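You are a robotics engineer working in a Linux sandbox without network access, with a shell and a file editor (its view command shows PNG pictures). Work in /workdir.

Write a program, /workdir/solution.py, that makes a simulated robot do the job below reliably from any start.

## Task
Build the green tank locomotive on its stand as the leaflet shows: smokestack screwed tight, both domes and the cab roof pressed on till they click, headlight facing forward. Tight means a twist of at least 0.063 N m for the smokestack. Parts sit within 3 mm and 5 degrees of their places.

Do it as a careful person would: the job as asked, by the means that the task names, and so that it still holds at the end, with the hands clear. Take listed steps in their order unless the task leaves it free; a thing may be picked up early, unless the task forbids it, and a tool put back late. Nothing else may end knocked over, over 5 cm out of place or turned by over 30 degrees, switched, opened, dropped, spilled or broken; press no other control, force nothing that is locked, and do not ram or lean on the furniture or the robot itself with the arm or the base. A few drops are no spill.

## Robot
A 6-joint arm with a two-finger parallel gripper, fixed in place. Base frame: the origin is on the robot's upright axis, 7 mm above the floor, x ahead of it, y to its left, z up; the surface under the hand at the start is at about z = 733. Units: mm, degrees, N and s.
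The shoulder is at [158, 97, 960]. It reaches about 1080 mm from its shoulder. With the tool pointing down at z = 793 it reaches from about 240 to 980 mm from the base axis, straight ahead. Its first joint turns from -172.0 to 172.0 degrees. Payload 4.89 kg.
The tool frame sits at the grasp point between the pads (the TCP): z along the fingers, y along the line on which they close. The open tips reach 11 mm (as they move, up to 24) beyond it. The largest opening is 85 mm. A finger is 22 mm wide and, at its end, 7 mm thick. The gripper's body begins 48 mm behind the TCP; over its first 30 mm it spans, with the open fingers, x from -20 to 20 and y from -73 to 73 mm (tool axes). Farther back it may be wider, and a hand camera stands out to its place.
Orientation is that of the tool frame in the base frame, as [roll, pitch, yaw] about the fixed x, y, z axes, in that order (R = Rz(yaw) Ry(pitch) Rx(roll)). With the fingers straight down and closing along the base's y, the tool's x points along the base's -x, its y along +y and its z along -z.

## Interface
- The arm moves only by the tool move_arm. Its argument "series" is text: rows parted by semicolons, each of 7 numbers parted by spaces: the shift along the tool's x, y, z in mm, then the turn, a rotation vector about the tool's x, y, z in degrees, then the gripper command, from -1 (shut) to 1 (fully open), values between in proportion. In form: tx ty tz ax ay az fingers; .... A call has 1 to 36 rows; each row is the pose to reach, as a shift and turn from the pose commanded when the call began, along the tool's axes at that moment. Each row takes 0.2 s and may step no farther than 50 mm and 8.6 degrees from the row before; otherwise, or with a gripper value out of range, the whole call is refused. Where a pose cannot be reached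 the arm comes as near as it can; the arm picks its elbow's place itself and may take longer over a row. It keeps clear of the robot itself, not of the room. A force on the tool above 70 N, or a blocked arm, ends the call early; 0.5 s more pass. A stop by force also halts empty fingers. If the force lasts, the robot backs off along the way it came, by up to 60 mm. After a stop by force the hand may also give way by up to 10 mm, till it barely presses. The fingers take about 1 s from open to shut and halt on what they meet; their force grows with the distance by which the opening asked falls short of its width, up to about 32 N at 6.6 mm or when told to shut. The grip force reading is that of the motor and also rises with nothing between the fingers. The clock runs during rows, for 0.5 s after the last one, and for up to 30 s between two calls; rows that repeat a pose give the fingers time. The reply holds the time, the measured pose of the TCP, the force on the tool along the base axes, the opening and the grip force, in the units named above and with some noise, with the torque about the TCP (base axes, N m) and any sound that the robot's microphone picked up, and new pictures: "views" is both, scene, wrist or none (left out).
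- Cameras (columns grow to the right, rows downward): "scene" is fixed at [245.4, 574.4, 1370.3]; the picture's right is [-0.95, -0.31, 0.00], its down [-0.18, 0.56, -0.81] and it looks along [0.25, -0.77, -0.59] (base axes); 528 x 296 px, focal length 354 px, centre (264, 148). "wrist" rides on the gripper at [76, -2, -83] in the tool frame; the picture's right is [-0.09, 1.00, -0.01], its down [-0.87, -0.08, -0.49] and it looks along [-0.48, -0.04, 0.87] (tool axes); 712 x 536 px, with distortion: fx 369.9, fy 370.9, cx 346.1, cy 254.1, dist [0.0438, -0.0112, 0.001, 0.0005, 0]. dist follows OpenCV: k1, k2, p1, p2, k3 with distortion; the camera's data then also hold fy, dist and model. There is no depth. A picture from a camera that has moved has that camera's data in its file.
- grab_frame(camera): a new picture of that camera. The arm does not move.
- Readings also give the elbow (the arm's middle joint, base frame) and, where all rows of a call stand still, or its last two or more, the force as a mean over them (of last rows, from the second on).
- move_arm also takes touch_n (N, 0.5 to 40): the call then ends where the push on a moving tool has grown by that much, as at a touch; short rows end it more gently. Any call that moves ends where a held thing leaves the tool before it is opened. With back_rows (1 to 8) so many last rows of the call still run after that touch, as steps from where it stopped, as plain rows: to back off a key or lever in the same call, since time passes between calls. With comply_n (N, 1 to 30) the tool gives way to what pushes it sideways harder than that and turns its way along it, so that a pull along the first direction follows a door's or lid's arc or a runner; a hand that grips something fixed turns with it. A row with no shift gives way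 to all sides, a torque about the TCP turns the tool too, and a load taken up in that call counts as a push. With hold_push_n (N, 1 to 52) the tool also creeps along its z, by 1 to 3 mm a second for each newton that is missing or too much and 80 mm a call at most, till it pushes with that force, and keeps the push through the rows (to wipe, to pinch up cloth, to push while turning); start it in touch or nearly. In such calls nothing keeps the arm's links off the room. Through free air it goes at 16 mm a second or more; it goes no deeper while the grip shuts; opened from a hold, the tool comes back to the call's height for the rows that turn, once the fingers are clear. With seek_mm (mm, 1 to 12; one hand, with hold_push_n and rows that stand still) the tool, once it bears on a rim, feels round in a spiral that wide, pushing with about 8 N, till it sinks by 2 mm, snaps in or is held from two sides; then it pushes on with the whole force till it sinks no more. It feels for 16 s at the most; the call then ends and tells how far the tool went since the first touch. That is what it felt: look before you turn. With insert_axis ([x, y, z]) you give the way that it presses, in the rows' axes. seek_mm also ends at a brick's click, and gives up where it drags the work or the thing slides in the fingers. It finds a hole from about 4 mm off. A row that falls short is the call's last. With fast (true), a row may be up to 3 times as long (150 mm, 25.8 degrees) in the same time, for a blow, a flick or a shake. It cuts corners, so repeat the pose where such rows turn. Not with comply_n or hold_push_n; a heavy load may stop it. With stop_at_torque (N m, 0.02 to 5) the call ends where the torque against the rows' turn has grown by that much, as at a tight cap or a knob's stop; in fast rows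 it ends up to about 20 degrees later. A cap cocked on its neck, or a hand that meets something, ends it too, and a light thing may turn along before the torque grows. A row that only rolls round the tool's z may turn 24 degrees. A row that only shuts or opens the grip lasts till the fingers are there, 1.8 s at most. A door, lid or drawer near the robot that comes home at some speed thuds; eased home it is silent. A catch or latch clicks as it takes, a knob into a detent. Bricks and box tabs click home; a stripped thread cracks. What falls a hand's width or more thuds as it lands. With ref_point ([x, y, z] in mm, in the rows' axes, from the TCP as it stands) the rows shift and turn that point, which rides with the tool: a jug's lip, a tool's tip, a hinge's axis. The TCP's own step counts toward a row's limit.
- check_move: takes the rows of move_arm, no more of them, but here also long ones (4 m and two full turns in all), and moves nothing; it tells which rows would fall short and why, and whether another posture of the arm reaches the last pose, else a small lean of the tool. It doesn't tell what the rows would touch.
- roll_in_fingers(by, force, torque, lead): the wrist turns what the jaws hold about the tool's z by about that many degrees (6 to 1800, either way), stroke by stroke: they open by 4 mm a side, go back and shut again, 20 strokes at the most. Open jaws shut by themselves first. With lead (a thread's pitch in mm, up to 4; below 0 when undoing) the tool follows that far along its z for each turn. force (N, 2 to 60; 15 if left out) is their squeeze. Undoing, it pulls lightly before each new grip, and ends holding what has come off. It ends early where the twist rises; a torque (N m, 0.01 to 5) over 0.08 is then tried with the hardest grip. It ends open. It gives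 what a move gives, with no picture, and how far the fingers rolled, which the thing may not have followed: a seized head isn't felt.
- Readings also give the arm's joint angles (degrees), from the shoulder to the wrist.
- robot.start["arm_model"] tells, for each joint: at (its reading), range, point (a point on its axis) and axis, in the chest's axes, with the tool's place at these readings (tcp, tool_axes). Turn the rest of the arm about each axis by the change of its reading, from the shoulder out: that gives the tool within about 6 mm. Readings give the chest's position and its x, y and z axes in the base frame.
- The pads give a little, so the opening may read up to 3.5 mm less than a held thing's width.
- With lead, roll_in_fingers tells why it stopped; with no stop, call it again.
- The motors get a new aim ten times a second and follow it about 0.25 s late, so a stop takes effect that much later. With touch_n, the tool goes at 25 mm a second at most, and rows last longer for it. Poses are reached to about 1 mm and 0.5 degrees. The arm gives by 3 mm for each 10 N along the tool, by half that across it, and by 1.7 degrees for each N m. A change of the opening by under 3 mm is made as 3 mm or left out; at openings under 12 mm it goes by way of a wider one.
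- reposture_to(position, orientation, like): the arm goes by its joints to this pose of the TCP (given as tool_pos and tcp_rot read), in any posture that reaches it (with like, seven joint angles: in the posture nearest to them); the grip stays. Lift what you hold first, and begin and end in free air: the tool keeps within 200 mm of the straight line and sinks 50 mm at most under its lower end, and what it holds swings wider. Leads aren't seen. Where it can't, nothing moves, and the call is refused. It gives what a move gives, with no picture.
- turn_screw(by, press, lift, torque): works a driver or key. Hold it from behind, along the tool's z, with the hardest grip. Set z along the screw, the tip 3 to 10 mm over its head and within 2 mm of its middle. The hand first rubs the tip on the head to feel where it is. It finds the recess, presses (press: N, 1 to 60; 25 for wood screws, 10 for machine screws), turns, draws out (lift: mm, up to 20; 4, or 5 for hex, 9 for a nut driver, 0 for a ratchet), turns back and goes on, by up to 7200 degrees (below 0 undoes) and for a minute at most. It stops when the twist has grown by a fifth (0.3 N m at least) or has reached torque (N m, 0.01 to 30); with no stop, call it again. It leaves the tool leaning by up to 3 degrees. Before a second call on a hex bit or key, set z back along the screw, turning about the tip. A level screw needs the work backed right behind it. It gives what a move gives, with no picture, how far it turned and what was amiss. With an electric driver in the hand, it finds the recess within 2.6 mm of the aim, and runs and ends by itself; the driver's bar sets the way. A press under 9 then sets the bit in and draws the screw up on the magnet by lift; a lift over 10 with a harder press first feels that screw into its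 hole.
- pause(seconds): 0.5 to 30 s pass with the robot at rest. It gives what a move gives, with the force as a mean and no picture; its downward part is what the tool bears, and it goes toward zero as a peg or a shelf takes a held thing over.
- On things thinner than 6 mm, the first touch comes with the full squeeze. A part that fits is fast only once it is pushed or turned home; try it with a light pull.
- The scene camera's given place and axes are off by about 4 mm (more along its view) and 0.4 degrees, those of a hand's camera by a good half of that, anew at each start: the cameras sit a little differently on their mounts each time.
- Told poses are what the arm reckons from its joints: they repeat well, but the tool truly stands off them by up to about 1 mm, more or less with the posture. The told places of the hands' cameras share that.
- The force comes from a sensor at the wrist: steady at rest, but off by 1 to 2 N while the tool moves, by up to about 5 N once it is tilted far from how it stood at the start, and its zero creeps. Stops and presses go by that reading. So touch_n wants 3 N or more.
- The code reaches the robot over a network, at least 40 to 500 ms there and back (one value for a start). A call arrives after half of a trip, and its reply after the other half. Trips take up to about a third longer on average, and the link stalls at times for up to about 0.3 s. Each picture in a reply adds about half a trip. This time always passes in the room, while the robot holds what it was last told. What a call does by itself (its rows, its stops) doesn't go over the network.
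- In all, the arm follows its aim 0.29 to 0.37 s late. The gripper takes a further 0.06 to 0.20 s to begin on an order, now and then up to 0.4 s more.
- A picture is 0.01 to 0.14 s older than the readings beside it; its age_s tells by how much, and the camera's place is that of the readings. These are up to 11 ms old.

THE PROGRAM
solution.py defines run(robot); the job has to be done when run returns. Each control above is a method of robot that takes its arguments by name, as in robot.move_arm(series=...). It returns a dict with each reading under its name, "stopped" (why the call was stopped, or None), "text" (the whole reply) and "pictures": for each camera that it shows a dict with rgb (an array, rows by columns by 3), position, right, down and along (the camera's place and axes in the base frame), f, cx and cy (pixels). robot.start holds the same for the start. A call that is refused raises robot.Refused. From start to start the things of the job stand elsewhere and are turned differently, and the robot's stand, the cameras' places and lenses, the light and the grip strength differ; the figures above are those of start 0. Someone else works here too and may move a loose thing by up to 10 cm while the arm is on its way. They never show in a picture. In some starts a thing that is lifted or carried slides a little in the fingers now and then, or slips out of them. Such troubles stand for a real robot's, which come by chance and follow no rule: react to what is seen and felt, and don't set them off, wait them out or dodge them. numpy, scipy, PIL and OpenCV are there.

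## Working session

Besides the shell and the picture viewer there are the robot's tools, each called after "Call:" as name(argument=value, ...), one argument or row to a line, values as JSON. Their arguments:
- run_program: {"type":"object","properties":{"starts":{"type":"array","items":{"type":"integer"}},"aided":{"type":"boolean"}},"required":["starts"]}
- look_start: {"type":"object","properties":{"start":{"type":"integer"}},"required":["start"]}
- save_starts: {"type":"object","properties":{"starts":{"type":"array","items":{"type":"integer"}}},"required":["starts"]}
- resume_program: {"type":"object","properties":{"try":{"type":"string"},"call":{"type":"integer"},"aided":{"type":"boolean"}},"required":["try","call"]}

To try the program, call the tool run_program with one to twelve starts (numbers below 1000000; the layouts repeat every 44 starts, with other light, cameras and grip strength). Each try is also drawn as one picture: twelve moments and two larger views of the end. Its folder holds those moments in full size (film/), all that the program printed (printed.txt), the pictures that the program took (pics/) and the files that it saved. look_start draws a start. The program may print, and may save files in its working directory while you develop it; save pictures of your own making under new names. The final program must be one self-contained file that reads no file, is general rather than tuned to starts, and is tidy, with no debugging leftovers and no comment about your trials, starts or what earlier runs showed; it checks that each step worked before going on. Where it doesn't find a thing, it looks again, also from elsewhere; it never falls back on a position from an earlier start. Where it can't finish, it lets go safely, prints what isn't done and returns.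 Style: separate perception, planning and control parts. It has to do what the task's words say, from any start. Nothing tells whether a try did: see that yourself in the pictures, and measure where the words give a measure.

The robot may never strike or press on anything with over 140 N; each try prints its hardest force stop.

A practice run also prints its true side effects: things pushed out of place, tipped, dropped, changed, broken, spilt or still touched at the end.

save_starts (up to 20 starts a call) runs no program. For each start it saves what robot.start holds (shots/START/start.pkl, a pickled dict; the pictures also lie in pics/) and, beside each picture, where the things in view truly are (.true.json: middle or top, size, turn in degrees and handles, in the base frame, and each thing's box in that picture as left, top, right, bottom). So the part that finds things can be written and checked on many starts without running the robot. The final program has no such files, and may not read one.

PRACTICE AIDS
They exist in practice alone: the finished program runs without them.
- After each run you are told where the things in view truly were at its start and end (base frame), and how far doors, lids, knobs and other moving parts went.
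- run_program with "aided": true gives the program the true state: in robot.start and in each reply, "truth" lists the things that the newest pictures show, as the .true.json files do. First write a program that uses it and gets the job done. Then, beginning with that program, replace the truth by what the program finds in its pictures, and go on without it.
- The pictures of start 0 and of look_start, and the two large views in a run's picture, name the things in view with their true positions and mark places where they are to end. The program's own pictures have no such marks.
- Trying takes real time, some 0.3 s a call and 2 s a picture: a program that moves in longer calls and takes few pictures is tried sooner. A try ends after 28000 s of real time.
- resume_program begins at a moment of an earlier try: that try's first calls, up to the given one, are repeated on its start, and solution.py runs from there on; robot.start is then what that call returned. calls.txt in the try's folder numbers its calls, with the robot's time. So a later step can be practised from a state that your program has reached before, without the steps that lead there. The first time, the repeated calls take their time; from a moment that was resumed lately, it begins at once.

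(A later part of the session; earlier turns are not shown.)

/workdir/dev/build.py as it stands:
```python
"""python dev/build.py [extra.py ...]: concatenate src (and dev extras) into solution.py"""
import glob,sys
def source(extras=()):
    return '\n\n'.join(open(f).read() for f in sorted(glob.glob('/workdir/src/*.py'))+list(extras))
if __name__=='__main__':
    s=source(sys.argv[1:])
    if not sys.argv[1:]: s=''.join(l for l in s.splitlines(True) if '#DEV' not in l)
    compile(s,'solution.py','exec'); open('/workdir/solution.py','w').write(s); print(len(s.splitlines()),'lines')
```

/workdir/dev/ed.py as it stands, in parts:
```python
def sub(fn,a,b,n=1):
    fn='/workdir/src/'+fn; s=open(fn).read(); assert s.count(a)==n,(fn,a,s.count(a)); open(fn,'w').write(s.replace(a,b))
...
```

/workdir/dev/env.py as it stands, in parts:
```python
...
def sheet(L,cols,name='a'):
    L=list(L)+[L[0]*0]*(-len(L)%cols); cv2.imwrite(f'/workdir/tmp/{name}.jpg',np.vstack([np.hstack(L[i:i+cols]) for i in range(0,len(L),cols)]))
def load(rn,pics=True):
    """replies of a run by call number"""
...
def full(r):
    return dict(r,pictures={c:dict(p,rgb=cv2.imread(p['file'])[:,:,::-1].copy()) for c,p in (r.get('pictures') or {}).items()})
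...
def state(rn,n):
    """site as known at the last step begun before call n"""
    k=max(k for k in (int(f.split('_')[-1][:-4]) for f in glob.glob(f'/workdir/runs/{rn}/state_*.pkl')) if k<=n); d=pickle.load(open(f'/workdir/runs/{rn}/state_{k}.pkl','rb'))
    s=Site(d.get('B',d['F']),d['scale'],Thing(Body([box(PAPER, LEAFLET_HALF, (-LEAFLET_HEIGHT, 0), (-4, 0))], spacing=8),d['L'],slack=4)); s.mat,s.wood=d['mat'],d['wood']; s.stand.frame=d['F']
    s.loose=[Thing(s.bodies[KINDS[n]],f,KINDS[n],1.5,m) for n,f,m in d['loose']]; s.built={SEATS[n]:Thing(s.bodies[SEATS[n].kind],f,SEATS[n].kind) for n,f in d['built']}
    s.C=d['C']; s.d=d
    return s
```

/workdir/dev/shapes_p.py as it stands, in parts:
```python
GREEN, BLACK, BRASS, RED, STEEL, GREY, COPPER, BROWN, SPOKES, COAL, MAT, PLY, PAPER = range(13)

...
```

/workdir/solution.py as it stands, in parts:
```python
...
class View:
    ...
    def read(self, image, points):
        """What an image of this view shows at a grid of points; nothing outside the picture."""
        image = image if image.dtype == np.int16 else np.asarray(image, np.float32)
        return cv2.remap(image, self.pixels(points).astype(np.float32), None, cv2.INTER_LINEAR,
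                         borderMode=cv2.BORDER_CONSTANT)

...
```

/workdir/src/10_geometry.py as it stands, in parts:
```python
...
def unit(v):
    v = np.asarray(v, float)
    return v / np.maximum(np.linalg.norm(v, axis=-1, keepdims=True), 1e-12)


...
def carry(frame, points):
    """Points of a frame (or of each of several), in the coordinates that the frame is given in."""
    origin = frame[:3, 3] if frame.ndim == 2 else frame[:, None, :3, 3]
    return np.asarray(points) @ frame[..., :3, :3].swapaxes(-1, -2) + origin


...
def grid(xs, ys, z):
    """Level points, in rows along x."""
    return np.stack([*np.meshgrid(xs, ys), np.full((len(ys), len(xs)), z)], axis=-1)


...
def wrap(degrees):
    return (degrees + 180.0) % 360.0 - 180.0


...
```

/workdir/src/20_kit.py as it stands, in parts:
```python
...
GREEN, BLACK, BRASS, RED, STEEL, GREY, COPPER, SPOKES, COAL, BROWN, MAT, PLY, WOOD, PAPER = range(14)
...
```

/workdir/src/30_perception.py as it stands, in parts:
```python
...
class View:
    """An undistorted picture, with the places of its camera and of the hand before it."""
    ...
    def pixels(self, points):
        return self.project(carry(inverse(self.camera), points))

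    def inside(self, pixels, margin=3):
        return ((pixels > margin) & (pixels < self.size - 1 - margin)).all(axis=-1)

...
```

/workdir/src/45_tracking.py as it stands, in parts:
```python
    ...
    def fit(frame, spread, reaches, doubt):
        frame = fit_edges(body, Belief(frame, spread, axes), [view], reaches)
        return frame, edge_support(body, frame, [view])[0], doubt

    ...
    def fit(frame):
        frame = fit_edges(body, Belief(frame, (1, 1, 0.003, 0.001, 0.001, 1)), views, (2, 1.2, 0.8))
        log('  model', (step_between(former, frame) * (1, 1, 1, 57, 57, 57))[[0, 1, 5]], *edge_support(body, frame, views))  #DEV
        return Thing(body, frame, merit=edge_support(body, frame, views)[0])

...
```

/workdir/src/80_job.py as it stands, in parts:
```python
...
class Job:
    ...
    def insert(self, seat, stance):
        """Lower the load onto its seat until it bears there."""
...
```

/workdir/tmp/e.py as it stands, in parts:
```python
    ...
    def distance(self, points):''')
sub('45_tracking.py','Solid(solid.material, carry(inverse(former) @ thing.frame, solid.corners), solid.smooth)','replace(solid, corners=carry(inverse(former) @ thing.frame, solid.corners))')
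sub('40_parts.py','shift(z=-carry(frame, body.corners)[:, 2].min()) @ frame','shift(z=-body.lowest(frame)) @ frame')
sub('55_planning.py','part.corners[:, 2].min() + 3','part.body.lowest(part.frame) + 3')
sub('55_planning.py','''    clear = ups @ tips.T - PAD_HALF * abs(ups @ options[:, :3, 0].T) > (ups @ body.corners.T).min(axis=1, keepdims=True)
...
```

```bash
cd /workdir && grep -v "^  seated\|^  model" runs/036_start13/log.txt | cut -c1-170 | head -40; python dev/build.py; grep -n "log(\|shot(\|#DEV\|truth\|open(\|pickle" solution.py; python -m pyflakes solution.py 2>&1 | head; awk 'length>125' solution.py | wc -l; sed -n 1,520p solution.py
```

```text
  REASSESS 0.24 -0.17 [(0.31, array([11.2,  3.7])), (0.22, array([12. ,  6.8])), (0.21, array([11.9, 17. ])), (0.58, array([15.9, 34.1])), (0.3, array([10.9,  5.2]))]
cylinder block 0 call 6 375.7
  former 0.16 0.16 [0.07 1.28]
 located 0.16 [70.52 21.96 34.31] [-0.   -0.57  0.82]
 plan 50.61 5.57 0.02 66.61 66.61 [ 0.   0.  -1.   0.  -0.  31.1]
  grip 50.61 50.2 58.2 [-1.7  0.4 -0.5] [0.37 0.52 0.3 ]
  hand [ 0.3   0.15  0.22  0.02 -0.12 -0.45] [ 0.24  0.16  0.34  0.02 -0.04 -0.49] [0.45 0.45 0.45] 
  hand [ 0.23 -0.07  0.16 -0.1   0.14  0.09] [ 0.31 -0.13  0.28 -0.16  1.72 -0.02] [0.46 0.47 0.48] 
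  host [-0.06 -0.28 -0.11  0.    0.02  0.06] [   0.57 2498.4 ]
  lowered [-0.03 -0.47  1.74] [ 0.2 -0.4  0.5] 
  lowered [0.27 0.75 1.84] [ 0.8 -0.3  0.2] 
  lowered [-0.11 -0.18  1.84] [0.  0.5 1.2] 
  lowered [-0.64 -0.11  1.94] [-0.2  0.5  0.9] 
  lowered [ 1.42 -0.5   1.84] [-0.4 -0.7  0.6] 
  lowered [-0.72  0.59  1.94] [-0.3  0.2  0.4] 
  lowered [ 0.64 -1.85  1.93] [ 0.1 -0.3  0.6] 
  pushed [2.14 0.31 1.74] [-0.6  0.1  1.6] 
END 44 104.94 MB 244 cpu 13.34
2496 lines
611:        logs = np.log(self.smooth + 5)
1083:    return np.maximum(-0.5 * squares - math.log(15.75 * spread * along * across), STRAY_COLOUR)
1099:    logs = np.log(view.smooth + 10)
python3.13: No module named pyflakes
2
"""Build the tank locomotive on its stand, step by step as the leaflet shows."""

import contextlib
import itertools
import math
from dataclasses import dataclass, field, replace
from functools import cache, cached_property

import cv2
import numpy as np
from scipy.optimize import linprog
from scipy.spatial import ConvexHull, cKDTree
from scipy.spatial.transform import Rotation


# ======================================================================================
# Geometry: poses and bodies made of convex solids (mm, degrees)
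# ======================================================================================

X, Y, Z = AXES = np.eye(3)


def unit(v):
    v = np.asarray(v, float)
    return v / np.maximum(np.linalg.norm(v, axis=-1, keepdims=True), 1e-12)


def turn(axis, degrees):
    """Rotation matrix about a unit axis."""
    return cv2.Rodrigues(np.radians(np.asarray(axis, float) * degrees))[0]


def turn_vector(rotation):
    return Rotation.from_matrix(rotation).as_rotvec(degrees=True)


def pose(rotation=None, position=(0, 0, 0)):
    result = np.eye(4)
    if rotation is not None:
        result[:3, :3] = rotation
    result[:3, 3] = position
    return result


def poses(positions, turn_vectors):
    result = np.tile(np.eye(4), (len(positions), 1, 1))
    result[:, :3, :3] = Rotation.from_rotvec(turn_vectors, degrees=True).as_matrix()
    result[:, :3, 3] = positions
    return result


def shift(x=0.0, y=0.0, z=0.0):
    return pose(None, (x, y, z))


def turned(axis, degrees):
    return pose(turn(axis, degrees))


def inverse(frame):
    return pose(frame[:3, :3].T, -frame[:3, :3].T @ frame[:3, 3])


def carry(frame, points):
    """Points of a frame (or of each of several), in the coordinates that the frame is given in."""
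    origin = frame[:3, 3] if frame.ndim == 2 else frame[:, None, :3, 3]
    return np.asarray(points) @ frame[..., :3, :3].swapaxes(-1, -2) + origin


def angle_between(a, b):
    return float(np.degrees(np.arccos(np.clip(unit(a) @ unit(b), -1, 1))))


def swing(a, b):
    """The least rotation that takes direction a to direction b."""
    axis = np.cross(a, b)
    if np.linalg.norm(axis) < 1e-9:
        axis = np.cross(a, X if abs(unit(a)[0]) < 0.9 else Y)
    return turn(unit(axis), angle_between(a, b))


def gap(a, b):
    """Distance and angle between two poses."""
    cosine = (np.trace(a[:3, :3].T @ b[:3, :3]) - 1) / 2
    return (float(np.linalg.norm(a[:3, 3] - b[:3, 3])),
            float(np.degrees(np.arccos(np.clip(cosine, -1, 1)))))


def nudged(frame, step, pivot):
    """A pose after a step: a shift, and a turn (radians) about a pivot."""
    rotation = cv2.Rodrigues(np.asarray(step[3:], float))[0]
    return pose(rotation @ frame[:3, :3], pivot + step[:3] + rotation @ (frame[:3, 3] - pivot))


def step_between(a, b, point=(0, 0, 0)):
    """The step that takes pose a to pose b, with one of their own points as the pivot."""
    return np.append(carry(b, point) - carry(a, point), np.radians(turn_vector(b[:3, :3] @ a[:3, :3].T)))


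def grid(xs, ys, z):
    """Level points, in rows along x."""
    return np.stack([*np.meshgrid(xs, ys), np.full((len(ys), len(xs)), z)], axis=-1)


def ramp(value, zero, one):
    return np.clip((value - zero) / (one - zero), 0, 1)


def wrap(degrees):
    return (degrees + 180.0) % 360.0 - 180.0


def heading(v):
    return math.degrees(math.atan2(v[1], v[0]))


def climb(score, spread, rounds=10, count=100):
    """The numbers near zero that score best, and their score (the cross-entropy method)."""
    noise = np.random.default_rng(0).standard_normal((rounds, count, len(spread)))
    best = mean = np.zeros(len(spread))
    covariance = np.diag(np.square(spread))
    for draws in noise:
        trials = np.vstack([best, mean + draws @ np.linalg.cholesky(covariance).T])
        scores = score(trials)
        elite = trials[np.argsort(-scores)[:count // 7]]
        covariance = 0.3 * covariance + 0.7 * (elite - mean).T @ (elite - mean) / len(elite)
        best, mean = elite[0], elite.mean(axis=0)
    return best, float(scores.max())


@dataclass
class Solid:
    """A convex piece. A smooth one shows its facets' edges only in its outline; trim bears no weight."""
    material: int
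    corners: np.ndarray
    smooth: bool = False
    trim: bool = False


def span(middle, half):
    return middle - half, middle + half


def box(material, xs, ys, zs, bevel=None):
    """A box; bevel = (at low x, at high x, at both y, height) draws its top in."""
    xs, ys, zs = (span(0, v) if np.isscalar(v) else v for v in (xs, ys, zs))
    if bevel is None:
        return Solid(material, np.array(list(itertools.product(xs, ys, zs)), float))
    low, high, side, height = bevel
    lower = itertools.product(xs, ys, (zs[0], zs[1] - height))
    top = itertools.product((xs[0] + low, xs[1] - high), (ys[0] + side, ys[1] - side), zs[1:])
    return Solid(material, np.array([*lower, *top], float))


def lathe(material, axis, centre, profile, facets=24):
    """A turned solid along axis 0, 1 or 2; profile lists (place along the axis, radius)."""
    angles = (np.arange(facets) + 0.5) * 2 * np.pi / facets
    circle = np.column_stack([np.cos(angles), np.sin(angles)]) * (1 + (np.pi / facets) ** 2 / 4)
    rings = [np.insert(circle * radius + centre, axis, at, axis=1) for at, radius in profile]
    return Solid(material, np.vstack(rings), smooth=True)


def rod(material, axis, centre, ends, radius, facets=24):
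    return lathe(material, axis, centre, [(at, radius) for at in ends], facets)


def mirrored(axis, *solids):
    """The solids together with their mirror images."""
    flip = 1 - 2 * AXES[axis]
    return [*solids, *(replace(s, corners=s.corners * flip) for s in solids)]


class Body:
    """A rigid thing: a union of convex solids, with points sampled along their edges."""

    def __init__(self, solids, scale=1.0, spacing=2.0):
        self.solids = [replace(s, corners=s.corners * scale) for s in solids]
        self.corners = np.vstack([s.corners for s in self.solids])
        self.bears = np.concatenate([[not s.trim] * len(s.corners) for s in self.solids])
        self.low, self.high = self.corners.min(axis=0), self.corners.max(axis=0)
        self.centre = (self.low + self.high) / 2
        self.radius = float(np.linalg.norm(self.corners - self.centre, axis=1).max())
        self.spacing = spacing
        self.hulls = [ConvexHull(s.corners) for s in self.solids]
        self.planes = [np.unique(h.equations.round(6), axis=0).astype(np.float32) for h in self.hulls]
        self.bounds = np.array([(s.corners.min(axis=0), s.corners.max(axis=0)) for s in self.solids])

    @cached_property
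    def edges(self):
        """Edge samples: end corners, share of the way, length, both faces' normals, sharpness."""
        samples, first = [], 0
        for solid, hull in zip(self.solids, self.hulls):
            normals = hull.equations[:, :3]
            for face, k in np.argwhere(hull.neighbors > np.arange(len(normals))[:, None]):
                a, b = normals[face], normals[hull.neighbors[face, k]]
                i, j = np.delete(hull.simplices[face], k) + first
                length = np.linalg.norm(self.corners[i] - self.corners[j])
                if a @ b > 0.9999 or length < 0.7:
                    continue
                count = math.ceil(length / self.spacing)
                sharp = a @ b < (0.7 if solid.smooth else 0.95)
                samples += [((i, j), (n + 0.5) / count, length / count, (a, b), sharp)
                            for n in range(count)]
            first += len(solid.corners)
        return [np.array(column) for column in zip(*samples)]

    def cast(self, origins, directions):
        """Depth, material (-1 where nothing is hit) and surface normal for each ray."""
        directions = np.asarray(directions, np.float32)
        origins = np.broadcast_to(np.asarray(origins, np.float32), directions.shape)
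        depth = np.full(len(directions), np.inf, np.float32)
        material, normal = np.full(len(directions), -1), np.zeros_like(directions)
        enter, leave = -np.inf, np.inf
        bounds = self.bounds.astype(np.float32)
        for k in range(3):
            rate = 1 / (directions[:, k] + np.float32(1e-12))
            a, b = ((bounds[:, side, k, None] - origins[:, k]) * rate for side in (0, 1))
            enter, leave = np.maximum(enter, np.minimum(a, b)), np.minimum(leave, np.maximum(a, b))
        for solid, planes, near in zip(self.solids, self.planes, enter <= leave):
            rays = np.flatnonzero(near)
            if not len(rays):
                continue
            slope = planes[:, :3] @ directions[rays].T + np.float32(1e-12)
            meet = -(planes[:, :3] @ origins[rays].T + planes[:, 3:]) / slope
            front = np.where(slope < 0, meet, -np.inf)
            hit = front.max(axis=0)
            good = (hit < np.where(slope > 0, meet, np.inf).min(axis=0)) & (hit > 0) & (hit < depth[rays])
            rays = rays[good]
            depth[rays], material[rays] = hit[good], solid.material
            normal[rays] = planes[front[:, good].argmax(axis=0), :3]
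        return depth, material, normal

    @cached_property
    def wire(self):
        """A thin set of points along the edges that bear, for collision checks."""
        ends, share = (column[self.bears[self.edges[0][:, 0]]] for column in self.edges[:2])
        points = self.corners[ends[:, 0]] * (1 - share[:, None]) + self.corners[ends[:, 1]] * share[:, None]
        return points[np.unique(np.floor(points / self.spacing), axis=0, return_index=True)[1]]

    def lowest(self, frames):
        """The height of the body's underside in a frame, or in each of several."""
        return carry(frames, self.corners[self.bears])[..., 2].min(axis=-1)

    def distance(self, points):
        """A lower bound of each point's distance from the body, negative inside."""
        return np.min([(p[:, :3] @ points.T + p[:, 3:]).max(axis=0) for p in self.planes], axis=0)


# ======================================================================================
# The kit: shapes, grips and the leaflet's steps (nominal sizes; x forward, z up)
# ======================================================================================

GREEN, BLACK, BRASS, RED, STEEL, GREY, COPPER, SPOKES, COAL, BROWN, MAT, PLY, WOOD, PAPER = range(14)

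AXLES, MOTOR_X, NOTCH_X, REAR_PEG_X, FRONT_PEG_X = (-32, 4, 40), -14, 71, -57, 52
TANK_X, TANK_Y, BUNKER_X = -2, 23.5, -87
STEAM_X, SAND_X, STACK_X, LAMP_X, BOILER_TOP = -34, 2, 38, 56, 37.7
BOARD_HALF, BOARD_Y, BOARD_THICKNESS, BOARD_RIM = (400, 155), 50, 9.2, 4
CHOCK_XS, CHOCK_YS = (154, 174, 216, 236, 278, 298), (-82, -38)
LEAFLET_HALF, LEAFLET_HEIGHT, LEAFLET_SLOPE = 210, 297, 62.5


def stand_solids():
    """The stand with the frame on it; its origin lies on the kit's board."""
    half, floor, top, end, slot, pocket = 13.85, 29, 48, 91.3, 2.85, 8.2

    def block(start, stop, leads=(2, 2)):
        return box(BLACK, (start, stop), half, (floor, top), (*leads, 2, 3))

    rear, middle, front = AXLES
    return [
        box(BROWN, 118, 38, (1.5, 10)), box(BLACK, end, half, (22, floor)),
        block(-end, rear - slot, (0, 2)), block(rear + slot, MOTOR_X - pocket),
        block(MOTOR_X + pocket, middle - slot), block(middle + slot, front - slot),
        block(front + slot, NOTCH_X - 10, (2, 0)), block(NOTCH_X + 10, end, (2, 0)),
        box(BLACK, span(MOTOR_X, pocket), pocket, (floor, 36.4)),
        box(BLACK, span(NOTCH_X, 10), half, (floor, 36)),
        box(BRASS, span(REAR_PEG_X, 8), 5, (top, 59), (1.2, 1.2, 1.2, 2)),
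        box(BRASS, span(FRONT_PEG_X, 3.5), 5, (top, 59), (1.2, 1.2, 1.2, 2)),
        *mirrored(1, box(STEEL, 116, span(17.1, 0.9), (14, 16.7)),
                  box(BLACK, span(MOTOR_X, pocket + 1), (pocket, half), (floor, top), (0, 0, 2, 3)))]


def board_solids():
    """The kit's board with its chocks; its origin lies under the stand."""
    return [box(MAT, BOARD_HALF[0], span(BOARD_Y, BOARD_HALF[1]), (-BOARD_THICKNESS, 0)),
            *(box(PLY, span(x, 4), CHOCK_YS, (0, 5)) for x in CHOCK_XS)]


def socket(material, xs, ys):
    """The dark mouth of a hole in a part's underside."""
    return replace(box(material, xs, ys, (-0.1, 0)), trim=True)


def brass_cap(ends, radius):
    return replace(rod(BRASS, 2, (0, 0), ends, radius, 16), trim=True)


def wheelset_solids():
    """Its origin lies in the middle of the axle."""
    return [rod(STEEL, 1, (0, 0), (-14.5, 14.5), 2.4, 16), *mirrored(
        1, rod(STEEL, 1, (0, 0), (14.5, 15.2), 15.2, 32), rod(STEEL, 1, (0, 0), (15.2, 19), 13.9, 32),
        rod(BLACK, 1, (0, 0), (14.4, 14.5), 11.7), rod(SPOKES, 1, (0, 0), (19, 19.1), 11.7))]


def motor_solids():
    return [box(BLACK, 8, 8, (1.2, 12)), box(BLACK, 6.8, 6.8, (0, 1.2)),
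            rod(STEEL, 2, (0, 0), (12, 30), 7.75), rod(BRASS, 2, (0, 0), (30, 35), 6.3)]


def cylinder_solids():
    return [box(BLACK, 9.6, 15, (10, 20)), *mirrored(
        1, box(BLACK, 9.2, (15, 26.2), (9.3, 18.2)), rod(GREEN, 0, (22.2, 6.6), (-9.8, 9.8), 5.8),
        rod(BRASS, 0, (22.2, 6.6), (-10.1, 10.1), 5, 16))]


def running_board_solids():
    half, end, beam, plate, rib, lead = 29, 98, 94.2, (12, 16), (16, 22), (1, 1, 1, 1.6)
    holes = [(span(REAR_PEG_X, 8.3), 5.3), (span(MOTOR_X, 8.7), 8.7), (span(FRONT_PEG_X, 3.8), 5.3)]
    stops = [-end, *(x for xs, _ in holes for x in xs), end]
    return [
        *(box(BLACK, stops[k:k + 2], half, plate) for k in range(0, 8, 2)),
        *mirrored(1, *(box(BLACK, xs, (y, half), plate) for xs, y in holes),
                  box(RED, beam, (half - 1.5, half), (8.4, 12)),
                  box(BRASS, span(TANK_X, 12), span(TANK_Y, 2.2), rib, lead)),
        *mirrored(0, box(RED, (beam, end), half, (0, 12)), box(BLACK, (end, 105.7), 2.8, (4, 8.4))),
        box(BRASS, span(BUNKER_X, 2.8), 10, rib, lead)]


def tank_solids():
    line = 0.45
    return [box(GREEN, 28, 5.5, (0, 26.8)), brass_cap((26.8, 29.3), 3.4), socket(BLACK, 12.3, 2.5),
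            *(box(BRASS, 24.8, 5.52, span(z, line)) for z in (3.25, 23.8)),
            *mirrored(0, box(BRASS, span(24.8, line), 5.52, (3.25, 23.8)))]


def boiler_solids():
    axis, radius, back, smokebox, front, top = (0, 20), 16.6, -63, 32, 60, BOILER_TOP
    peg = [(top, 3), (43.3, 3), (44.5, 2)]
    return [
        rod(GREEN, 0, axis, (back, smokebox), radius, 32), box(GREEN, (back, -29), radius, (0, 20)),
        rod(BLACK, 0, axis, (smokebox, front), 17, 32),
        *(rod(BRASS, 0, axis, span(x, 0.6), 16.8, 32) for x in (-28, -12, 16, 31.2)),
        box(BLACK, (19, 33), 10, (0, 8)), box(BLACK, (36, 54), 11, (0, 8)),
        rod(BRASS, 2, (STEAM_X, 0), (31, top), 10), lathe(BRASS, 2, (STEAM_X, 0), peg, 16),
        rod(GREEN, 2, (SAND_X, 0), (32, top), 8.5), lathe(BRASS, 2, (SAND_X, 0), peg, 16),
        rod(BLACK, 2, (STACK_X, 0), (33, top), 8),
        lathe(STEEL, 2, (STACK_X, 0), [(top, 2), (44.8, 2), (46, 1)], 12),
        box(BLACK, span(LAMP_X, 6), 6, (34, top)),
        box(BRASS, span(LAMP_X, 2.4), 2.4, (top, 43.9), (0.7, 0.7, 0.7, 1.2))]


def cab_solids():
    x, y, wall, walls, porthole = 19, 28, 2.5, (4, 46), (19, 38)
    return [
        *mirrored(0, box(BLACK, (8.3, x), y, (0, 4)), box(GREEN, (x - wall, x), y, walls), *mirrored(
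            1, rod(BRASS, 0, porthole, (x, x + 0.1), 4.8, 16),
            rod(BLACK, 0, porthole, (x, x + 0.2), 3.8, 16))),
        *mirrored(1, box(BLACK, 8.3, (5.3, y), (0, 4)), box(GREEN, x - wall, (y - wall, y), walls),
                  box(BRASS, 12, (y, y + 0.1), (27, 42)), box(BLACK, 10.8, (y, y + 0.2), (28.2, 40.8)))]


def bunker_solids():
    return [box(GREEN, 9.5, 26, (0, 23.8)), box(COAL, 6, 23, (23.8, 24.4)), socket(BLACK, 3.1, 10.3)]


def stack_solids():
    return [lathe(BLACK, 2, (0, 0), [(0, 7.6), (2.5, 7)]), rod(BLACK, 2, (0, 0), (2.5, 20.3), 7),
            rod(COPPER, 2, (0, 0), (20.3, 23.3), 8.3), rod(BLACK, 2, (0, 0), (23.3, 23.4), 5.3)]


def dome_solids(material, radius, shoulder, height):
    cap = [(shoulder + (height - shoulder) * math.sin(a), radius * math.cos(a))
           for a in np.radians([0, 18, 36, 54, 70, 84])]
    return [lathe(material, 2, (0, 0), [(0, radius + 0.5), *cap])]


def headlight_solids():
    return [box(RED, 6, 6, (0, 13.7)), brass_cap((13.7, 16.6), 2.1), socket(SPOKES, 2.6, 2.6),
            rod(BRASS, 0, (0, 7.9), (6, 7.8), 4.8), rod(STEEL, 0, (0, 7.9), (7.8, 8.1), 4.1, 16)]


def roof_solids():
    x, y, under, eave, crown = 21, 29.5, 5, 9.8, 15
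    arch = [(v * y, eave + (crown - eave) * (1 - v * v)) for v in np.linspace(-1, 1, 13)]
    section = [(-y, under), (y, under), *arch]
    return [Solid(GREY, np.array([(end, *yz) for end in (-x, x) for yz in section]), smooth=True),
            box(GREY, 16.4, 25.4, (0, under)), box(GREY, 6, 6, (crown - 0.2, crown + 0.9))]


@dataclass(frozen=True)
class Grip:
    """Where the pads may take a part: the axis they close along, and the box that lies between them."""
    axis: int
    centre: tuple
    half: tuple
    cost: float = 0.0
    ledge: tuple = None     # a step in the part's width, on which it would pivot if the pads caught it
    roll: float = 0.0       # degrees by which the grip is turned round the part's length


@dataclass(frozen=True, eq=False)
class Kind:
    """A kind of part. rests lists which of its directions may point up, the usual one first."""
    name: str
    solids: list
    turns: int              # how many headings look and fit alike
    rests: tuple
    grips: tuple
    spin: int = None        # the axis about which it is round


def alike(kind):
    """The turns of a part that leave it looking and fitting the same."""
    spins = np.arange(0, 360, 15) if kind.spin == 1 else [0]
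    return np.array([turned(Z, 360 * k / kind.turns) @ turned(Y, spin)
                     for k in range(kind.turns) for spin in spins])


WHEELSET = Kind("wheelset", wheelset_solids(), 2, (Z, Y), spin=1, grips=(
    Grip(1, (0, 0, 1), (7, 19, 7)), *(Grip(0, (0, y, 0), (14.6, 2, 0), 10) for y in (16.7, -16.7))))
MOTOR = Kind("motor", motor_solids(), 4, (Z, X, -Z), (
    Grip(1, (0, 0, 23.5), (0, 7.8, 6.5)), Grip(1, (0, 0, 8), (6, 8, 4), 4), Grip(2, (0, 0, 17.5), (4, 4, 17.5), 4)))
CYLINDERS = Kind("cylinder block", cylinder_solids(), 2, (Z, X, -Z), (
    Grip(1, (0, 0, 6.6), (8, 28.5, 0)), Grip(1, (0, 0, 14.5), (8, 26.4, 3.5), 5),
    *(Grip(0, (0, y, 15), (9.6, 8, 4), 4 + abs(y) / 6) for y in (0, 15, -15))))
RUNNING_BOARD = Kind("running board", running_board_solids(), 1, (Z, -Z, Y, -Y), tuple(
    Grip(1, (x, 0, 12), (9, 29, 4), 0.06 * abs(x)) for x in (0, 15, -15, 30, -30, 45, -45)))
TANK = Kind("side tank", tank_solids(), 2, (Z, Y, -Z, X), (
    *(Grip(1, (x, 0, 20), (9, 5.5, 6), 0.1 * abs(x)) for x in (0, 8, -8, 16, -16)),
    Grip(0, (0, 0, 18), (28, 5, 7), 1), *(Grip(2, (x, 0, 13.4), (9, 4, 13.4), 5) for x in (17, -17))))
BOILER = Kind("boiler", boiler_solids(), 1, (Z, Y, -Y), (
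    *(Grip(1, (x, 0, 20), (9, 16.8, 0), 0.06 * abs(x), ledge=(32, 0, 20)) for x in (0, 8, 13, 16, -12, 48)),
    *(Grip(1, (-15, 0, 20), (9, 17.3, 0), 10, roll=roll) for roll in (61, -61))))
CAB = Kind("cab", cab_solids(), 2, (Z, X, Y, -Z), (
    Grip(1, (0, 0, 35.5), (9, 28, 8.5)), Grip(0, (0, 0, 35.5), (19, 9, 8.5), 3),
    Grip(1, (0, 0, 13), (9, 28, 9), 6), Grip(0, (0, 0, 13), (19, 9, 9), 6)))
BUNKER = Kind("coal bunker", bunker_solids(), 2, (Z, X, -Z, Y), (
    Grip(1, (0, 0, 17.5), (7, 26, 5.5)), Grip(1, (0, 0, 7), (7, 26, 5.5), 4), Grip(2, (0, 0, 13), (7, 9, 13), 6),
    *(Grip(0, (0, y, 16.5), (9.5, 9, 6.5), 3 + abs(y) / 12) for y in (0, 12, -12))))
STACK = Kind("smokestack", stack_solids(), 24, (X, Z, -Z), spin=2, grips=(
    Grip(1, (0, 0, 16.5), (0, 8, 5.5)), Grip(1, (0, 0, 7), (0, 7.3, 5.5), 3), Grip(2, (0, 0, 11.6), (4, 4, 11.6), 4)))
SAND_DOME = Kind("sand dome", dome_solids(GREEN, 7.8, 9, 15.2), 24, (Z, X, -Z), spin=2, grips=(
    Grip(1, (0, 0, 6.5), (0, 8, 2.5)),))
STEAM_DOME = Kind("steam dome", dome_solids(BRASS, 9.4, 12.4, 19.3), 24, (Z, X, -Z), spin=2, grips=(
    Grip(1, (0, 0, 8.2), (0, 9.5, 3.8)),))
HEADLIGHT = Kind("headlight", headlight_solids(), 1, (Z, Y, -Y, X, -X, -Z), (
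    Grip(1, (0, 0, 9), (5, 6, 4)), Grip(1, (0, 0, 4.5), (5, 6, 4), 4), Grip(0, (1, 0, 8), (7, 3, 3), 6),
    Grip(2, (0, 0, 6.85), (5, 5, 6.85), 6)))
ROOF = Kind("cab roof", roof_solids(), 2, (Z, -Z, X), (
    Grip(0, (0, 0, 9), (21, 9, 4)), *(Grip(1, (x, 0, 7), (9, 29.5, 2), 2 + abs(x) / 3) for x in (0, 12, -12))))

LARGEST_FIRST = (RUNNING_BOARD, BOILER, CAB, BUNKER, TANK, CYLINDERS, WHEELSET, ROOF, MOTOR, STACK,
                 STEAM_DOME, SAND_DOME, HEADLIGHT)


@dataclass(frozen=True, eq=False)
class Seat:
    """Where a part belongs on its host (the stand, if none), how deep it slips on, what holds it."""
    step: int
    name: str
    kind: Kind
    host: Kind
    place: tuple
    depth: float
    fastening: str = None

    @property
    def proud(self):
        """How far the part stands above its place until it is fastened."""
        return {None: 0.0, "click": 1.3, "thread": 2.3}[self.fastening]


LEAFLET = (
    *(Seat(2, f"{which} wheelset", WHEELSET, None, (x, 0, 31.3), 19)
      for which, x in zip(("rear", "middle", "front"), AXLES)),
    Seat(3, "cylinder block", CYLINDERS, None, (NOTCH_X, 0, 26), 22),
    Seat(3, "motor", MOTOR, None, (MOTOR_X, 0, 36), 12),
    Seat(4, "running board", RUNNING_BOARD, None, (0, 0, 36), 23),
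    Seat(5, "left side tank", TANK, RUNNING_BOARD, (TANK_X, TANK_Y, 16), 6),
    Seat(5, "right side tank", TANK, RUNNING_BOARD, (TANK_X, -TANK_Y, 16), 6),
    Seat(6, "boiler", BOILER, None, (26, 0, 52), 29),
    Seat(7, "cab", CAB, None, (REAR_PEG_X, 0, 52), 37),
    Seat(7, "coal bunker", BUNKER, RUNNING_BOARD, (BUNKER_X, 0, 16), 46),
    Seat(8, "smokestack", STACK, BOILER, (STACK_X, 0, BOILER_TOP), 9, "thread"),
    Seat(9, "sand dome", SAND_DOME, BOILER, (SAND_X, 0, BOILER_TOP), 7, "click"),
    Seat(9, "steam dome", STEAM_DOME, BOILER, (STEAM_X, 0, BOILER_TOP), 7, "click"),
    Seat(10, "cab roof", ROOF, CAB, (0, 0, 41), 5, "click"),
    Seat(10, "headlight", HEADLIGHT, BOILER, (LAMP_X, 0, BOILER_TOP), 7))


# ======================================================================================
# The hand's shape, in the tool's frame
# ======================================================================================

FULL_OPENING = 85.0
PAD_HALF = 11.0
DOWN = np.diag([-1.0, 1.0, -1.0])


def tip_reach(opening):
    """How far the fingertips stand beyond the TCP; they swing forward as they close."""
    return math.sqrt(57.5 ** 2 - (opening / 2 - 5.7) ** 2) - 33.0


def hand_boxes(opening):
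    """Low and high corners of boxes round the hand's half at y > 0, from the fingertip back."""
    y, tip = opening / 2, tip_reach(opening)
    return np.array([
        [(-PAD_HALF, y, tip - 38), (PAD_HALF, y + 8, tip)],
        [(-PAD_HALF, y, tip - 38), (PAD_HALF, y + 14, tip - 10)],
        [(-14, y + 6, tip - 45), (14, y + 24, tip - 25)],
        [(-20, y + 1, -64), (20, y + 32, tip - 38)],
        [(-20, max(0, y - 12), -64), (20, y + 32, tip - 48)],
        [(-20, 0, -96), (20, max(68, y + 32), -52)],
        [(-38, 0, -96), (38, 44, -76)],
        [(-44, 0, -230), (44, 44, -96)],
        [(38, 0, -135), (108, 34, -58)]])
```

```bash
cd /workdir && python - <<'E'
import ast,re,collections
s=open('solution.py').read(); t=ast.parse(s)
words=collections.Counter(re.findall(r'\w+',s))
names=set()
for n in ast.walk(t):
    if isinstance(n,(ast.FunctionDef,ast.ClassDef)): names.add(n.name)
    if isinstance(n,ast.Name) and isinstance(n.ctx,ast.Store): names.add(n.id)
    if isinstance(n,ast.Attribute) and isinstance(n.ctx,ast.Store): names.add(n.attr)
    if isinstance(n,ast.alias): names.add((n.asname or n.name))
print('once:',[n for n in names if words[n]<2])
for f in ast.walk(t):
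    if isinstance(f,ast.FunctionDef):
        st={n.id for n in ast.walk(f) if isinstance(n,ast.Name) and isinstance(n.ctx,ast.Store)}|{a.arg for a in f.args.args}
        ld={n.id for n in ast.walk(f) if isinstance(n,ast.Name) and isinstance(n.ctx,ast.Load)}
        u=st-ld-{'_','self'}
        if u: print(f.name,u)
print([ (i+1,len(l)) for i,l in enumerate(s.splitlines()) if len(l)>122])
E
grep -n -i "trial\|start [0-9]\|earlier\|run [0-9]\|practice\|debug" solution.py
```

```text
once: ['WOOD', 'wrap']
[(1387, 128), (1619, 126), (1791, 123)]
123:        trials = np.vstack([best, mean + draws @ np.linalg.cholesky(covariance).T])
124:        scores = score(trials)
125:        elite = trials[np.argsort(-scores)[:count // 7]]
760:    def moved(trials):
761:        return poses(centre + trials[:, :3], trials[:, 3:]) @ shift(*-centre) @ belief.frame
961:def level_poses(frame, trials):
962:    """A frame shifted by each trial's x, y, z and turned about its own z by the fourth number."""
963:    return frame @ poses(trials[:, :3], trials[:, 3:4] * Z)
977:    def score(trials):
978:        frames, scales = level_poses(rough, trials), NOMINAL_SCALE + trials[:, 4, None, None]
1051:    def score(trials):
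1052:        return border_contrast(warmths, *(carry(level_poses(rough, trials), side) for side in sides))
1407:        best = climb(lambda trials: score(level_poses(frame, trials)), (reach, reach, 0.001, 0.4 * reach), 10, 150)[0]
```

```bash
cd /workdir; cat dev/pics.py; ls runs/032_start14/pics | head -20
```

```text
"""python pics.py run first last [x y z half] : crops round a point of the stand frame"""
from env import *
rn,a,b=sys.argv[1],int(sys.argv[2]),int(sys.argv[3]); P=list(map(float,sys.argv[4:])) or [0,0,60,110]
R=load(rn); s=state(rn,a); L=[]
for n in range(a,b+1):
    if n in R and R[n].get('pictures'):
        v=View(full(R[n]),correction=s.C); p=carry(s.stand.frame,np.array(P[:3])*s.scale); c=v.pixels(p)
        if not v.inside(c): continue
        N=260; z=N/2/(P[3]*v.focal/np.linalg.norm(p-v.camera[:3,3])); im=(255*(v.rgb[:,:,::-1]/255)**0.7).astype(np.uint8)
        im=cv2.warpAffine(im,np.array([[z,0,N/2-c[0]*z],[0,z,N/2-c[1]*z]]),(N,N),flags=cv2.INTER_CUBIC); cv2.putText(im,str(n),(2,14),0,0.5,(255,0,255),1); L.append(im)
sheet(L[:24],6); print(len(L))
000_scene.json
000_scene.png
000_wrist.json
000_wrist.png
002_wrist.json
002_wrist.png
004_wrist.json
004_wrist.png
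007_wrist.json
007_wrist.png
009_wrist.json
009_wrist.png
012_wrist.json
012_wrist.png
014_wrist.json
014_wrist.png
016_wrist.json
016_wrist.png
019_wrist.json
019_wrist.png
```

```bash
cd /workdir && cat dev/env.py; sed -n '1387p;1619p;1791p' solution.py; grep -n "WOOD\|def wrap" src/*.py; sed -n '/^def find_leaflet/,/^def /p' src/35_site.py; grep -n "COLOURS\|PALETTE" src/*.py
```

```text
import os; os.environ['OMP_NUM_THREADS']=os.environ['OPENBLAS_NUM_THREADS']='1'
import glob,pickle,json,time,sys
for _f in sorted(glob.glob('/workdir/src/*.py')): exec(compile(open(_f).read(),_f,'exec'))
cv2.setNumThreads(1); np.set_printoptions(precision=2,suppress=True,linewidth=170)
NAMES={'red driving wheelset':WHEELSET,'can motor':MOTOR,'cylinder block':CYLINDERS,'running board':RUNNING_BOARD,'side tank':TANK,'green boiler':BOILER,'green cab':CAB,'coal bunker':BUNKER,'red headlight':HEADLIGHT,'cab roof':ROOF,'smokestack':STACK,'green sand dome':SAND_DOME,'brass steam dome':STEAM_DOME}
def draw(view,pairs,zoom=None,n=300,others=()):
    im=(255*(view.rgb[:,:,::-1]/255)**0.75).astype(np.uint8); A=np.array([[1.,0,0],[0,1,0]])
    if zoom is not None:
        p=view.pixels(carry(zoom[1],zoom[0].corners)); c=(p.min(0)+p.max(0))/2; z=n/((p.max(0)-p.min(0)).max()*1.25+16)
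        A=np.array([[z,0,n/2-c[0]*z],[0,z,n/2-c[1]*z]]); im=cv2.warpAffine(im,A,(n,n),flags=cv2.INTER_CUBIC)
    im=np.ascontiguousarray(im)
    for b,f in pairs:
        o=Outline(view,b,f,3,[q for q in others if q[1] is not f])
        if len(o.points):
            for p,w in zip(o.pixels@A[:,:2].T+A[:,2],o.residuals(f,1)[3]): cv2.circle(im,tuple((p*8).astype(int)),5,(255,255,0) if w>0.25 else (0,0,255),-1,cv2.LINE_AA,3)
    return im
def sheet(L,cols,name='a'):
    L=list(L)+[L[0]*0]*(-len(L)%cols); cv2.imwrite(f'/workdir/tmp/{name}.jpg',np.vstack([np.hstack(L[i:i+cols]) for i in range(0,len(L),cols)]))
def load(rn,pics=True):
    """replies of a run by call number"""
    files={c:iter(sorted(glob.glob(f'/workdir/runs/{rn}/pics/*_{c}.png'),key=lambda p:int(p.split('/')[-1].split('_')[0]))) for c in('scene','wrist')}
    R={}; f=open(f'/workdir/runs/{rn}/rec.pkl','rb')
    while True:
        try: n,name,kw,r=pickle.load(f)
        except Exception: break
        r['call']=name; r['kw']=kw; r['n']=n; r['run']=rn; R[n]=r
        for c,p in (r.get('pictures') or {}).items(): p['file']=next(files[c],None)
    return R
def full(r):
    return dict(r,pictures={c:dict(p,rgb=cv2.imread(p['file'])[:,:,::-1].copy()) for c,p in (r.get('pictures') or {}).items()})
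def survey_of(st):
    rn=f'009_start{st}'; R=load(rn); tags=pickle.load(open(f'/workdir/runs/{rn}/tags.pkl','rb'))
    F,s,C,LF=pickle.load(open('/workdir/tmp/sites.pkl','rb'))[rn]
    site=Site(F,s,Thing(Body([box(PAPER, LEAFLET_HALF, (-LEAFLET_HEIGHT, 0), (-4, 0))], spacing=8),LF,slack=4))
    V=[View(full(R[n]),correction=C) for n in tags]
    T={}
    for n in list(tags)[:8]:
        for o in R[n]['truth']:
            if o['name'] in NAMES: T[o['name'],tuple(o['centre'])]=o
    return site,V[:8],V[8:],list(T.values())
STARTS=(12,2,6,1,16,0,19,22,4,5)
def site_of(rn):
    """re-run the site part of a run's start"""
    R=load(rn); fn=f'/workdir/tmp/site_{rn}.pkl'; P=[n for n in R if n and R[n].get('pictures')][:14]
    if not os.path.exists(fn):
        V=[View(full(R[n])) for n in P]; B=find_board([View(full(R[0]),c) for c in('scene','wrist')]); B,s=fit_board(B,V[:8]); F=find_stand(B,s,V[:8]); L=find_leaflet(B,s,V[:8])
        F,s,C,_=calibrate(F,s,V[8:]+V[:8]); pickle.dump((F,s,C,L.frame),open(fn,'wb'))
    F,s,C,LF=pickle.load(open(fn,'rb'))
    site=Site(F,s,Thing(Body([box(PAPER, LEAFLET_HALF, (-LEAFLET_HEIGHT, 0), (-4, 0))], spacing=8),LF,slack=4))
    return site,R,(lambda n:View(full(R[n]),correction=C)),P
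log=print
def shot(*a,**k): pass
KINDS={k.name:k for k in LARGEST_FIRST}; SEATS={s.name:s for s in LEAFLET}
def state(rn,n):
    """site as known at the last step begun before call n"""
    k=max(k for k in (int(f.split('_')[-1][:-4]) for f in glob.glob(f'/workdir/runs/{rn}/state_*.pkl')) if k<=n); d=pickle.load(open(f'/workdir/runs/{rn}/state_{k}.pkl','rb'))
    s=Site(d.get('B',d['F']),d['scale'],Thing(Body([box(PAPER, LEAFLET_HALF, (-LEAFLET_HEIGHT, 0), (-4, 0))], spacing=8),d['L'],slack=4)); s.mat,s.wood=d['mat'],d['wood']; s.stand.frame=d['F']
    s.loose=[Thing(s.bodies[KINDS[n]],f,KINDS[n],1.5,m) for n,f,m in d['loose']]; s.built={SEATS[n]:Thing(s.bodies[SEATS[n].kind],f,SEATS[n].kind) for n,f in d['built']}
    s.C=d['C']; s.d=d
    return s
    fits += [fit(sunk, (0.2, 0.2, 0.4, 0.4, 0.5, 0.4), (1, 0.6), 0.08), fit(slid, (0.4, 0.2, 0.4, 0.5, 1, 0.5), (1, 0.6), 0.22)]
                if covered > 0.27 and not (grip.ledge and on_pads((scale * np.array(grip.ledge) - centre) @ rotation, width)):
        """The best hold for bringing a part to one of several frames, or a height above it; None if no hold suits both."""
src/10_geometry.py:94:def wrap(degrees):
src/20_kit.py:5:GREEN, BLACK, BRASS, RED, STEEL, GREY, COPPER, SPOKES, COAL, BROWN, MAT, PLY, WOOD, PAPER = range(14)
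def find_leaflet(board, scale, views):
    """The leaflet that leans behind the board, told by its white margin against the wood; or None."""
    lean = turned(X, -LEAFLET_SLOPE)
    rough = board @ shift(y=-BOARD_HALF[1] - 45, z=-BOARD_THICKNESS * scale)

    def border(out):
        points = np.vstack([*grid(np.linspace(-190, 190, 20), [out], 0),
                            *grid(span(0, LEAFLET_HALF + out), np.linspace(-10, -90, 8), 0)])
        return np.maximum(carry(lean, points), (-np.inf, -np.inf, 0))

    sides = [np.vstack([border(sign * out) for out in (2, 6, 18, 45)]) for sign in (-1, 1)]
    warmths = {view: view.warmth for view in views}

    def score(trials):
        return border_contrast(warmths, *(carry(level_poses(rough, trials), side) for side in sides))

    best, contrast = climb(score, (60, 25, 0.01, 4), rounds=14, count=200)
    sheet = Body([box(PAPER, LEAFLET_HALF, (-LEAFLET_HEIGHT, 0), (-4, 0))], spacing=8)
    return Thing(sheet, level_poses(rough, best[None])[0] @ lean, slack=4, merit=contrast) if contrast > 0.2 else None
src/40_parts.py:7:COLOURS = {
src/40_parts.py:53:    density = {material: likelihood(colours, *colour) for material, colour in COLOURS.items()}
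```

```bash
cd /workdir && grep -n "wrap(" src/*.py dev/*.py | head; python - <<'E'
import sys; sys.path.insert(0,'dev')
from ed import sub
sub('10_geometry.py','''def wrap(degrees):
    return (degrees + 180.0) % 360.0 - 180.0


''','')
sub('20_kit.py','MAT, PLY, WOOD, PAPER = range(14)','MAT, PLY, PAPER = range(13)')
sub('45_tracking.py','''(1, 0.6), 0.08), fit(slid,''','''(1, 0.6), 0.08),
             fit(slid,''')
sub('55_planning.py','''"""The best hold for bringing a part to one of several frames, or a height above it; None if no hold suits both."""''','''"""The best hold for bringing a part to one of several frames, or to a height above it; None if none suits."""''')
E
grep -n -B8 -A4 "covered > 0.27" src/55_planning.py; grep -n "PAPER\|range(14)\|\b14\b" src/3*.py src/4*.py | head -20
cd dev && cat > t30.py <<'E'
from env import *
out=[]
for rn in sorted(glob.glob('/workdir/runs/032_start*')):
    rn=rn.split('/')[-1]; R=load(rn); s=state(rn,60); best=None
    W,H=630,446
    g=carry(s.leaflet.frame,grid(np.linspace(210,-210,W),np.linspace(-297,0,H),0).reshape(-1,3))
    for n in R:
        for c in (R[n].get('pictures') or {}):
            if n>45 and n<max(R)-6: continue
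            v=View(full(R[n]),c,correction=s.C) if c=='wrist' else None
            if v is None: continue
            q=g[::97]; p=v.pixels(q); ins=v.inside(p)
            d=v.camera[:3,3]-q; cosv=np.abs(unit(d)@s.leaflet.frame[:3,2])
            front=((q-v.camera[:3,3])@v.camera[:3,2])>0
            sc=(ins*front*np.sqrt(cosv)/np.linalg.norm(d,axis=1)**0.5).mean()
            if best is None or sc>best[0]: best=(sc,v,n)
    v=best[1]; p=v.pixels(g).reshape(H,W,2).astype(np.float32)
    im=cv2.remap(np.ascontiguousarray(v.rgb[:,:,::-1]).astype(np.uint8),p[...,0],p[...,1],cv2.INTER_CUBIC); cv2.putText(im,f'{rn} {best[2]}',(4,20),0,0.6,(255,0,255),2); out.append(im)
sheet(out,3)
E
python t30.py
```

```text
src/10_geometry.py:94:def wrap(degrees):
dev/t7.py:13:            dy=abs(wrap((heading(t.frame[:3,1])+90-o['yaw'])*k.turns))/k.turns if k.turns<24 and o['tilt']<20 else 0
41-            along = turn(closing, lean) @ (X if grip.axis == 2 else -Z)
42-            rotation = np.column_stack([np.cross(side, along), side, along])
43-            across, _, deep = (patch @ rotation).T
44-            rotation = turn(X, grip.roll) @ rotation
45-            for aside, short in itertools.product((0, 4, -4, 7, -7, 10, -10), (0, 1.5, 3, 5, 7, 9)):
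46-                tip = min(deep.max() + 3.5, 12) - short
47-                covered = np.mean(ramp(PAD_HALF - abs(across - aside), 0, 2.5) * ramp(tip - deep, 0.3, 2.8))
48-                centre = scale * np.array(grip.centre) + rotation @ (aside, 0, tip - tip_reach(width))
49:                if covered > 0.27 and not (grip.ledge and on_pads((scale * np.array(grip.ledge) - centre) @ rotation, width)):
50-                    options.append((pose(rotation, centre), width,
51-                                    grip.cost + 6 * (1 - covered) + 0.15 * (abs(aside) + short)))
52-    return [np.array(column) for column in zip(*options)]
53-
src/35_site.py:120:        return [Belief(lying, (3, 3, sink, lean, lean, min(14, 300 / body.radius))) for lying in frames]
src/35_site.py:272:    best, contrast = climb(score, (60, 25, 0.01, 4), rounds=14, count=200)
src/35_site.py:273:    sheet = Body([box(PAPER, LEAFLET_HALF, (-LEAFLET_HEIGHT, 0), (-4, 0))], spacing=8)
src/40_parts.py:12:    COAL: (-1.15, 0.30, (-0.23, 0.22), 0.20, 0.05), BROWN: (-1.10, 0.35, (0.36, 0.30), 0.14, 0.08),
src/40_parts.py:13:    MAT: (-0.08, 0.20, (0.001, 0.004), 0.014, 0.008), PLY: (-0.25, 0.28, (0.14, 0.28), 0.15, 0.025)}
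src/40_parts.py:208:            frame = best_pose(body, Belief(frame, spread), lambda frames: colours(frames) + 3 * edges(frames), 14, 300)[0]
src/40_parts.py:258:                      and np.linalg.norm((guess.centre - lead.centre)[:2]) < max(14, 0.7 * lead.body.radius)][:8]
```

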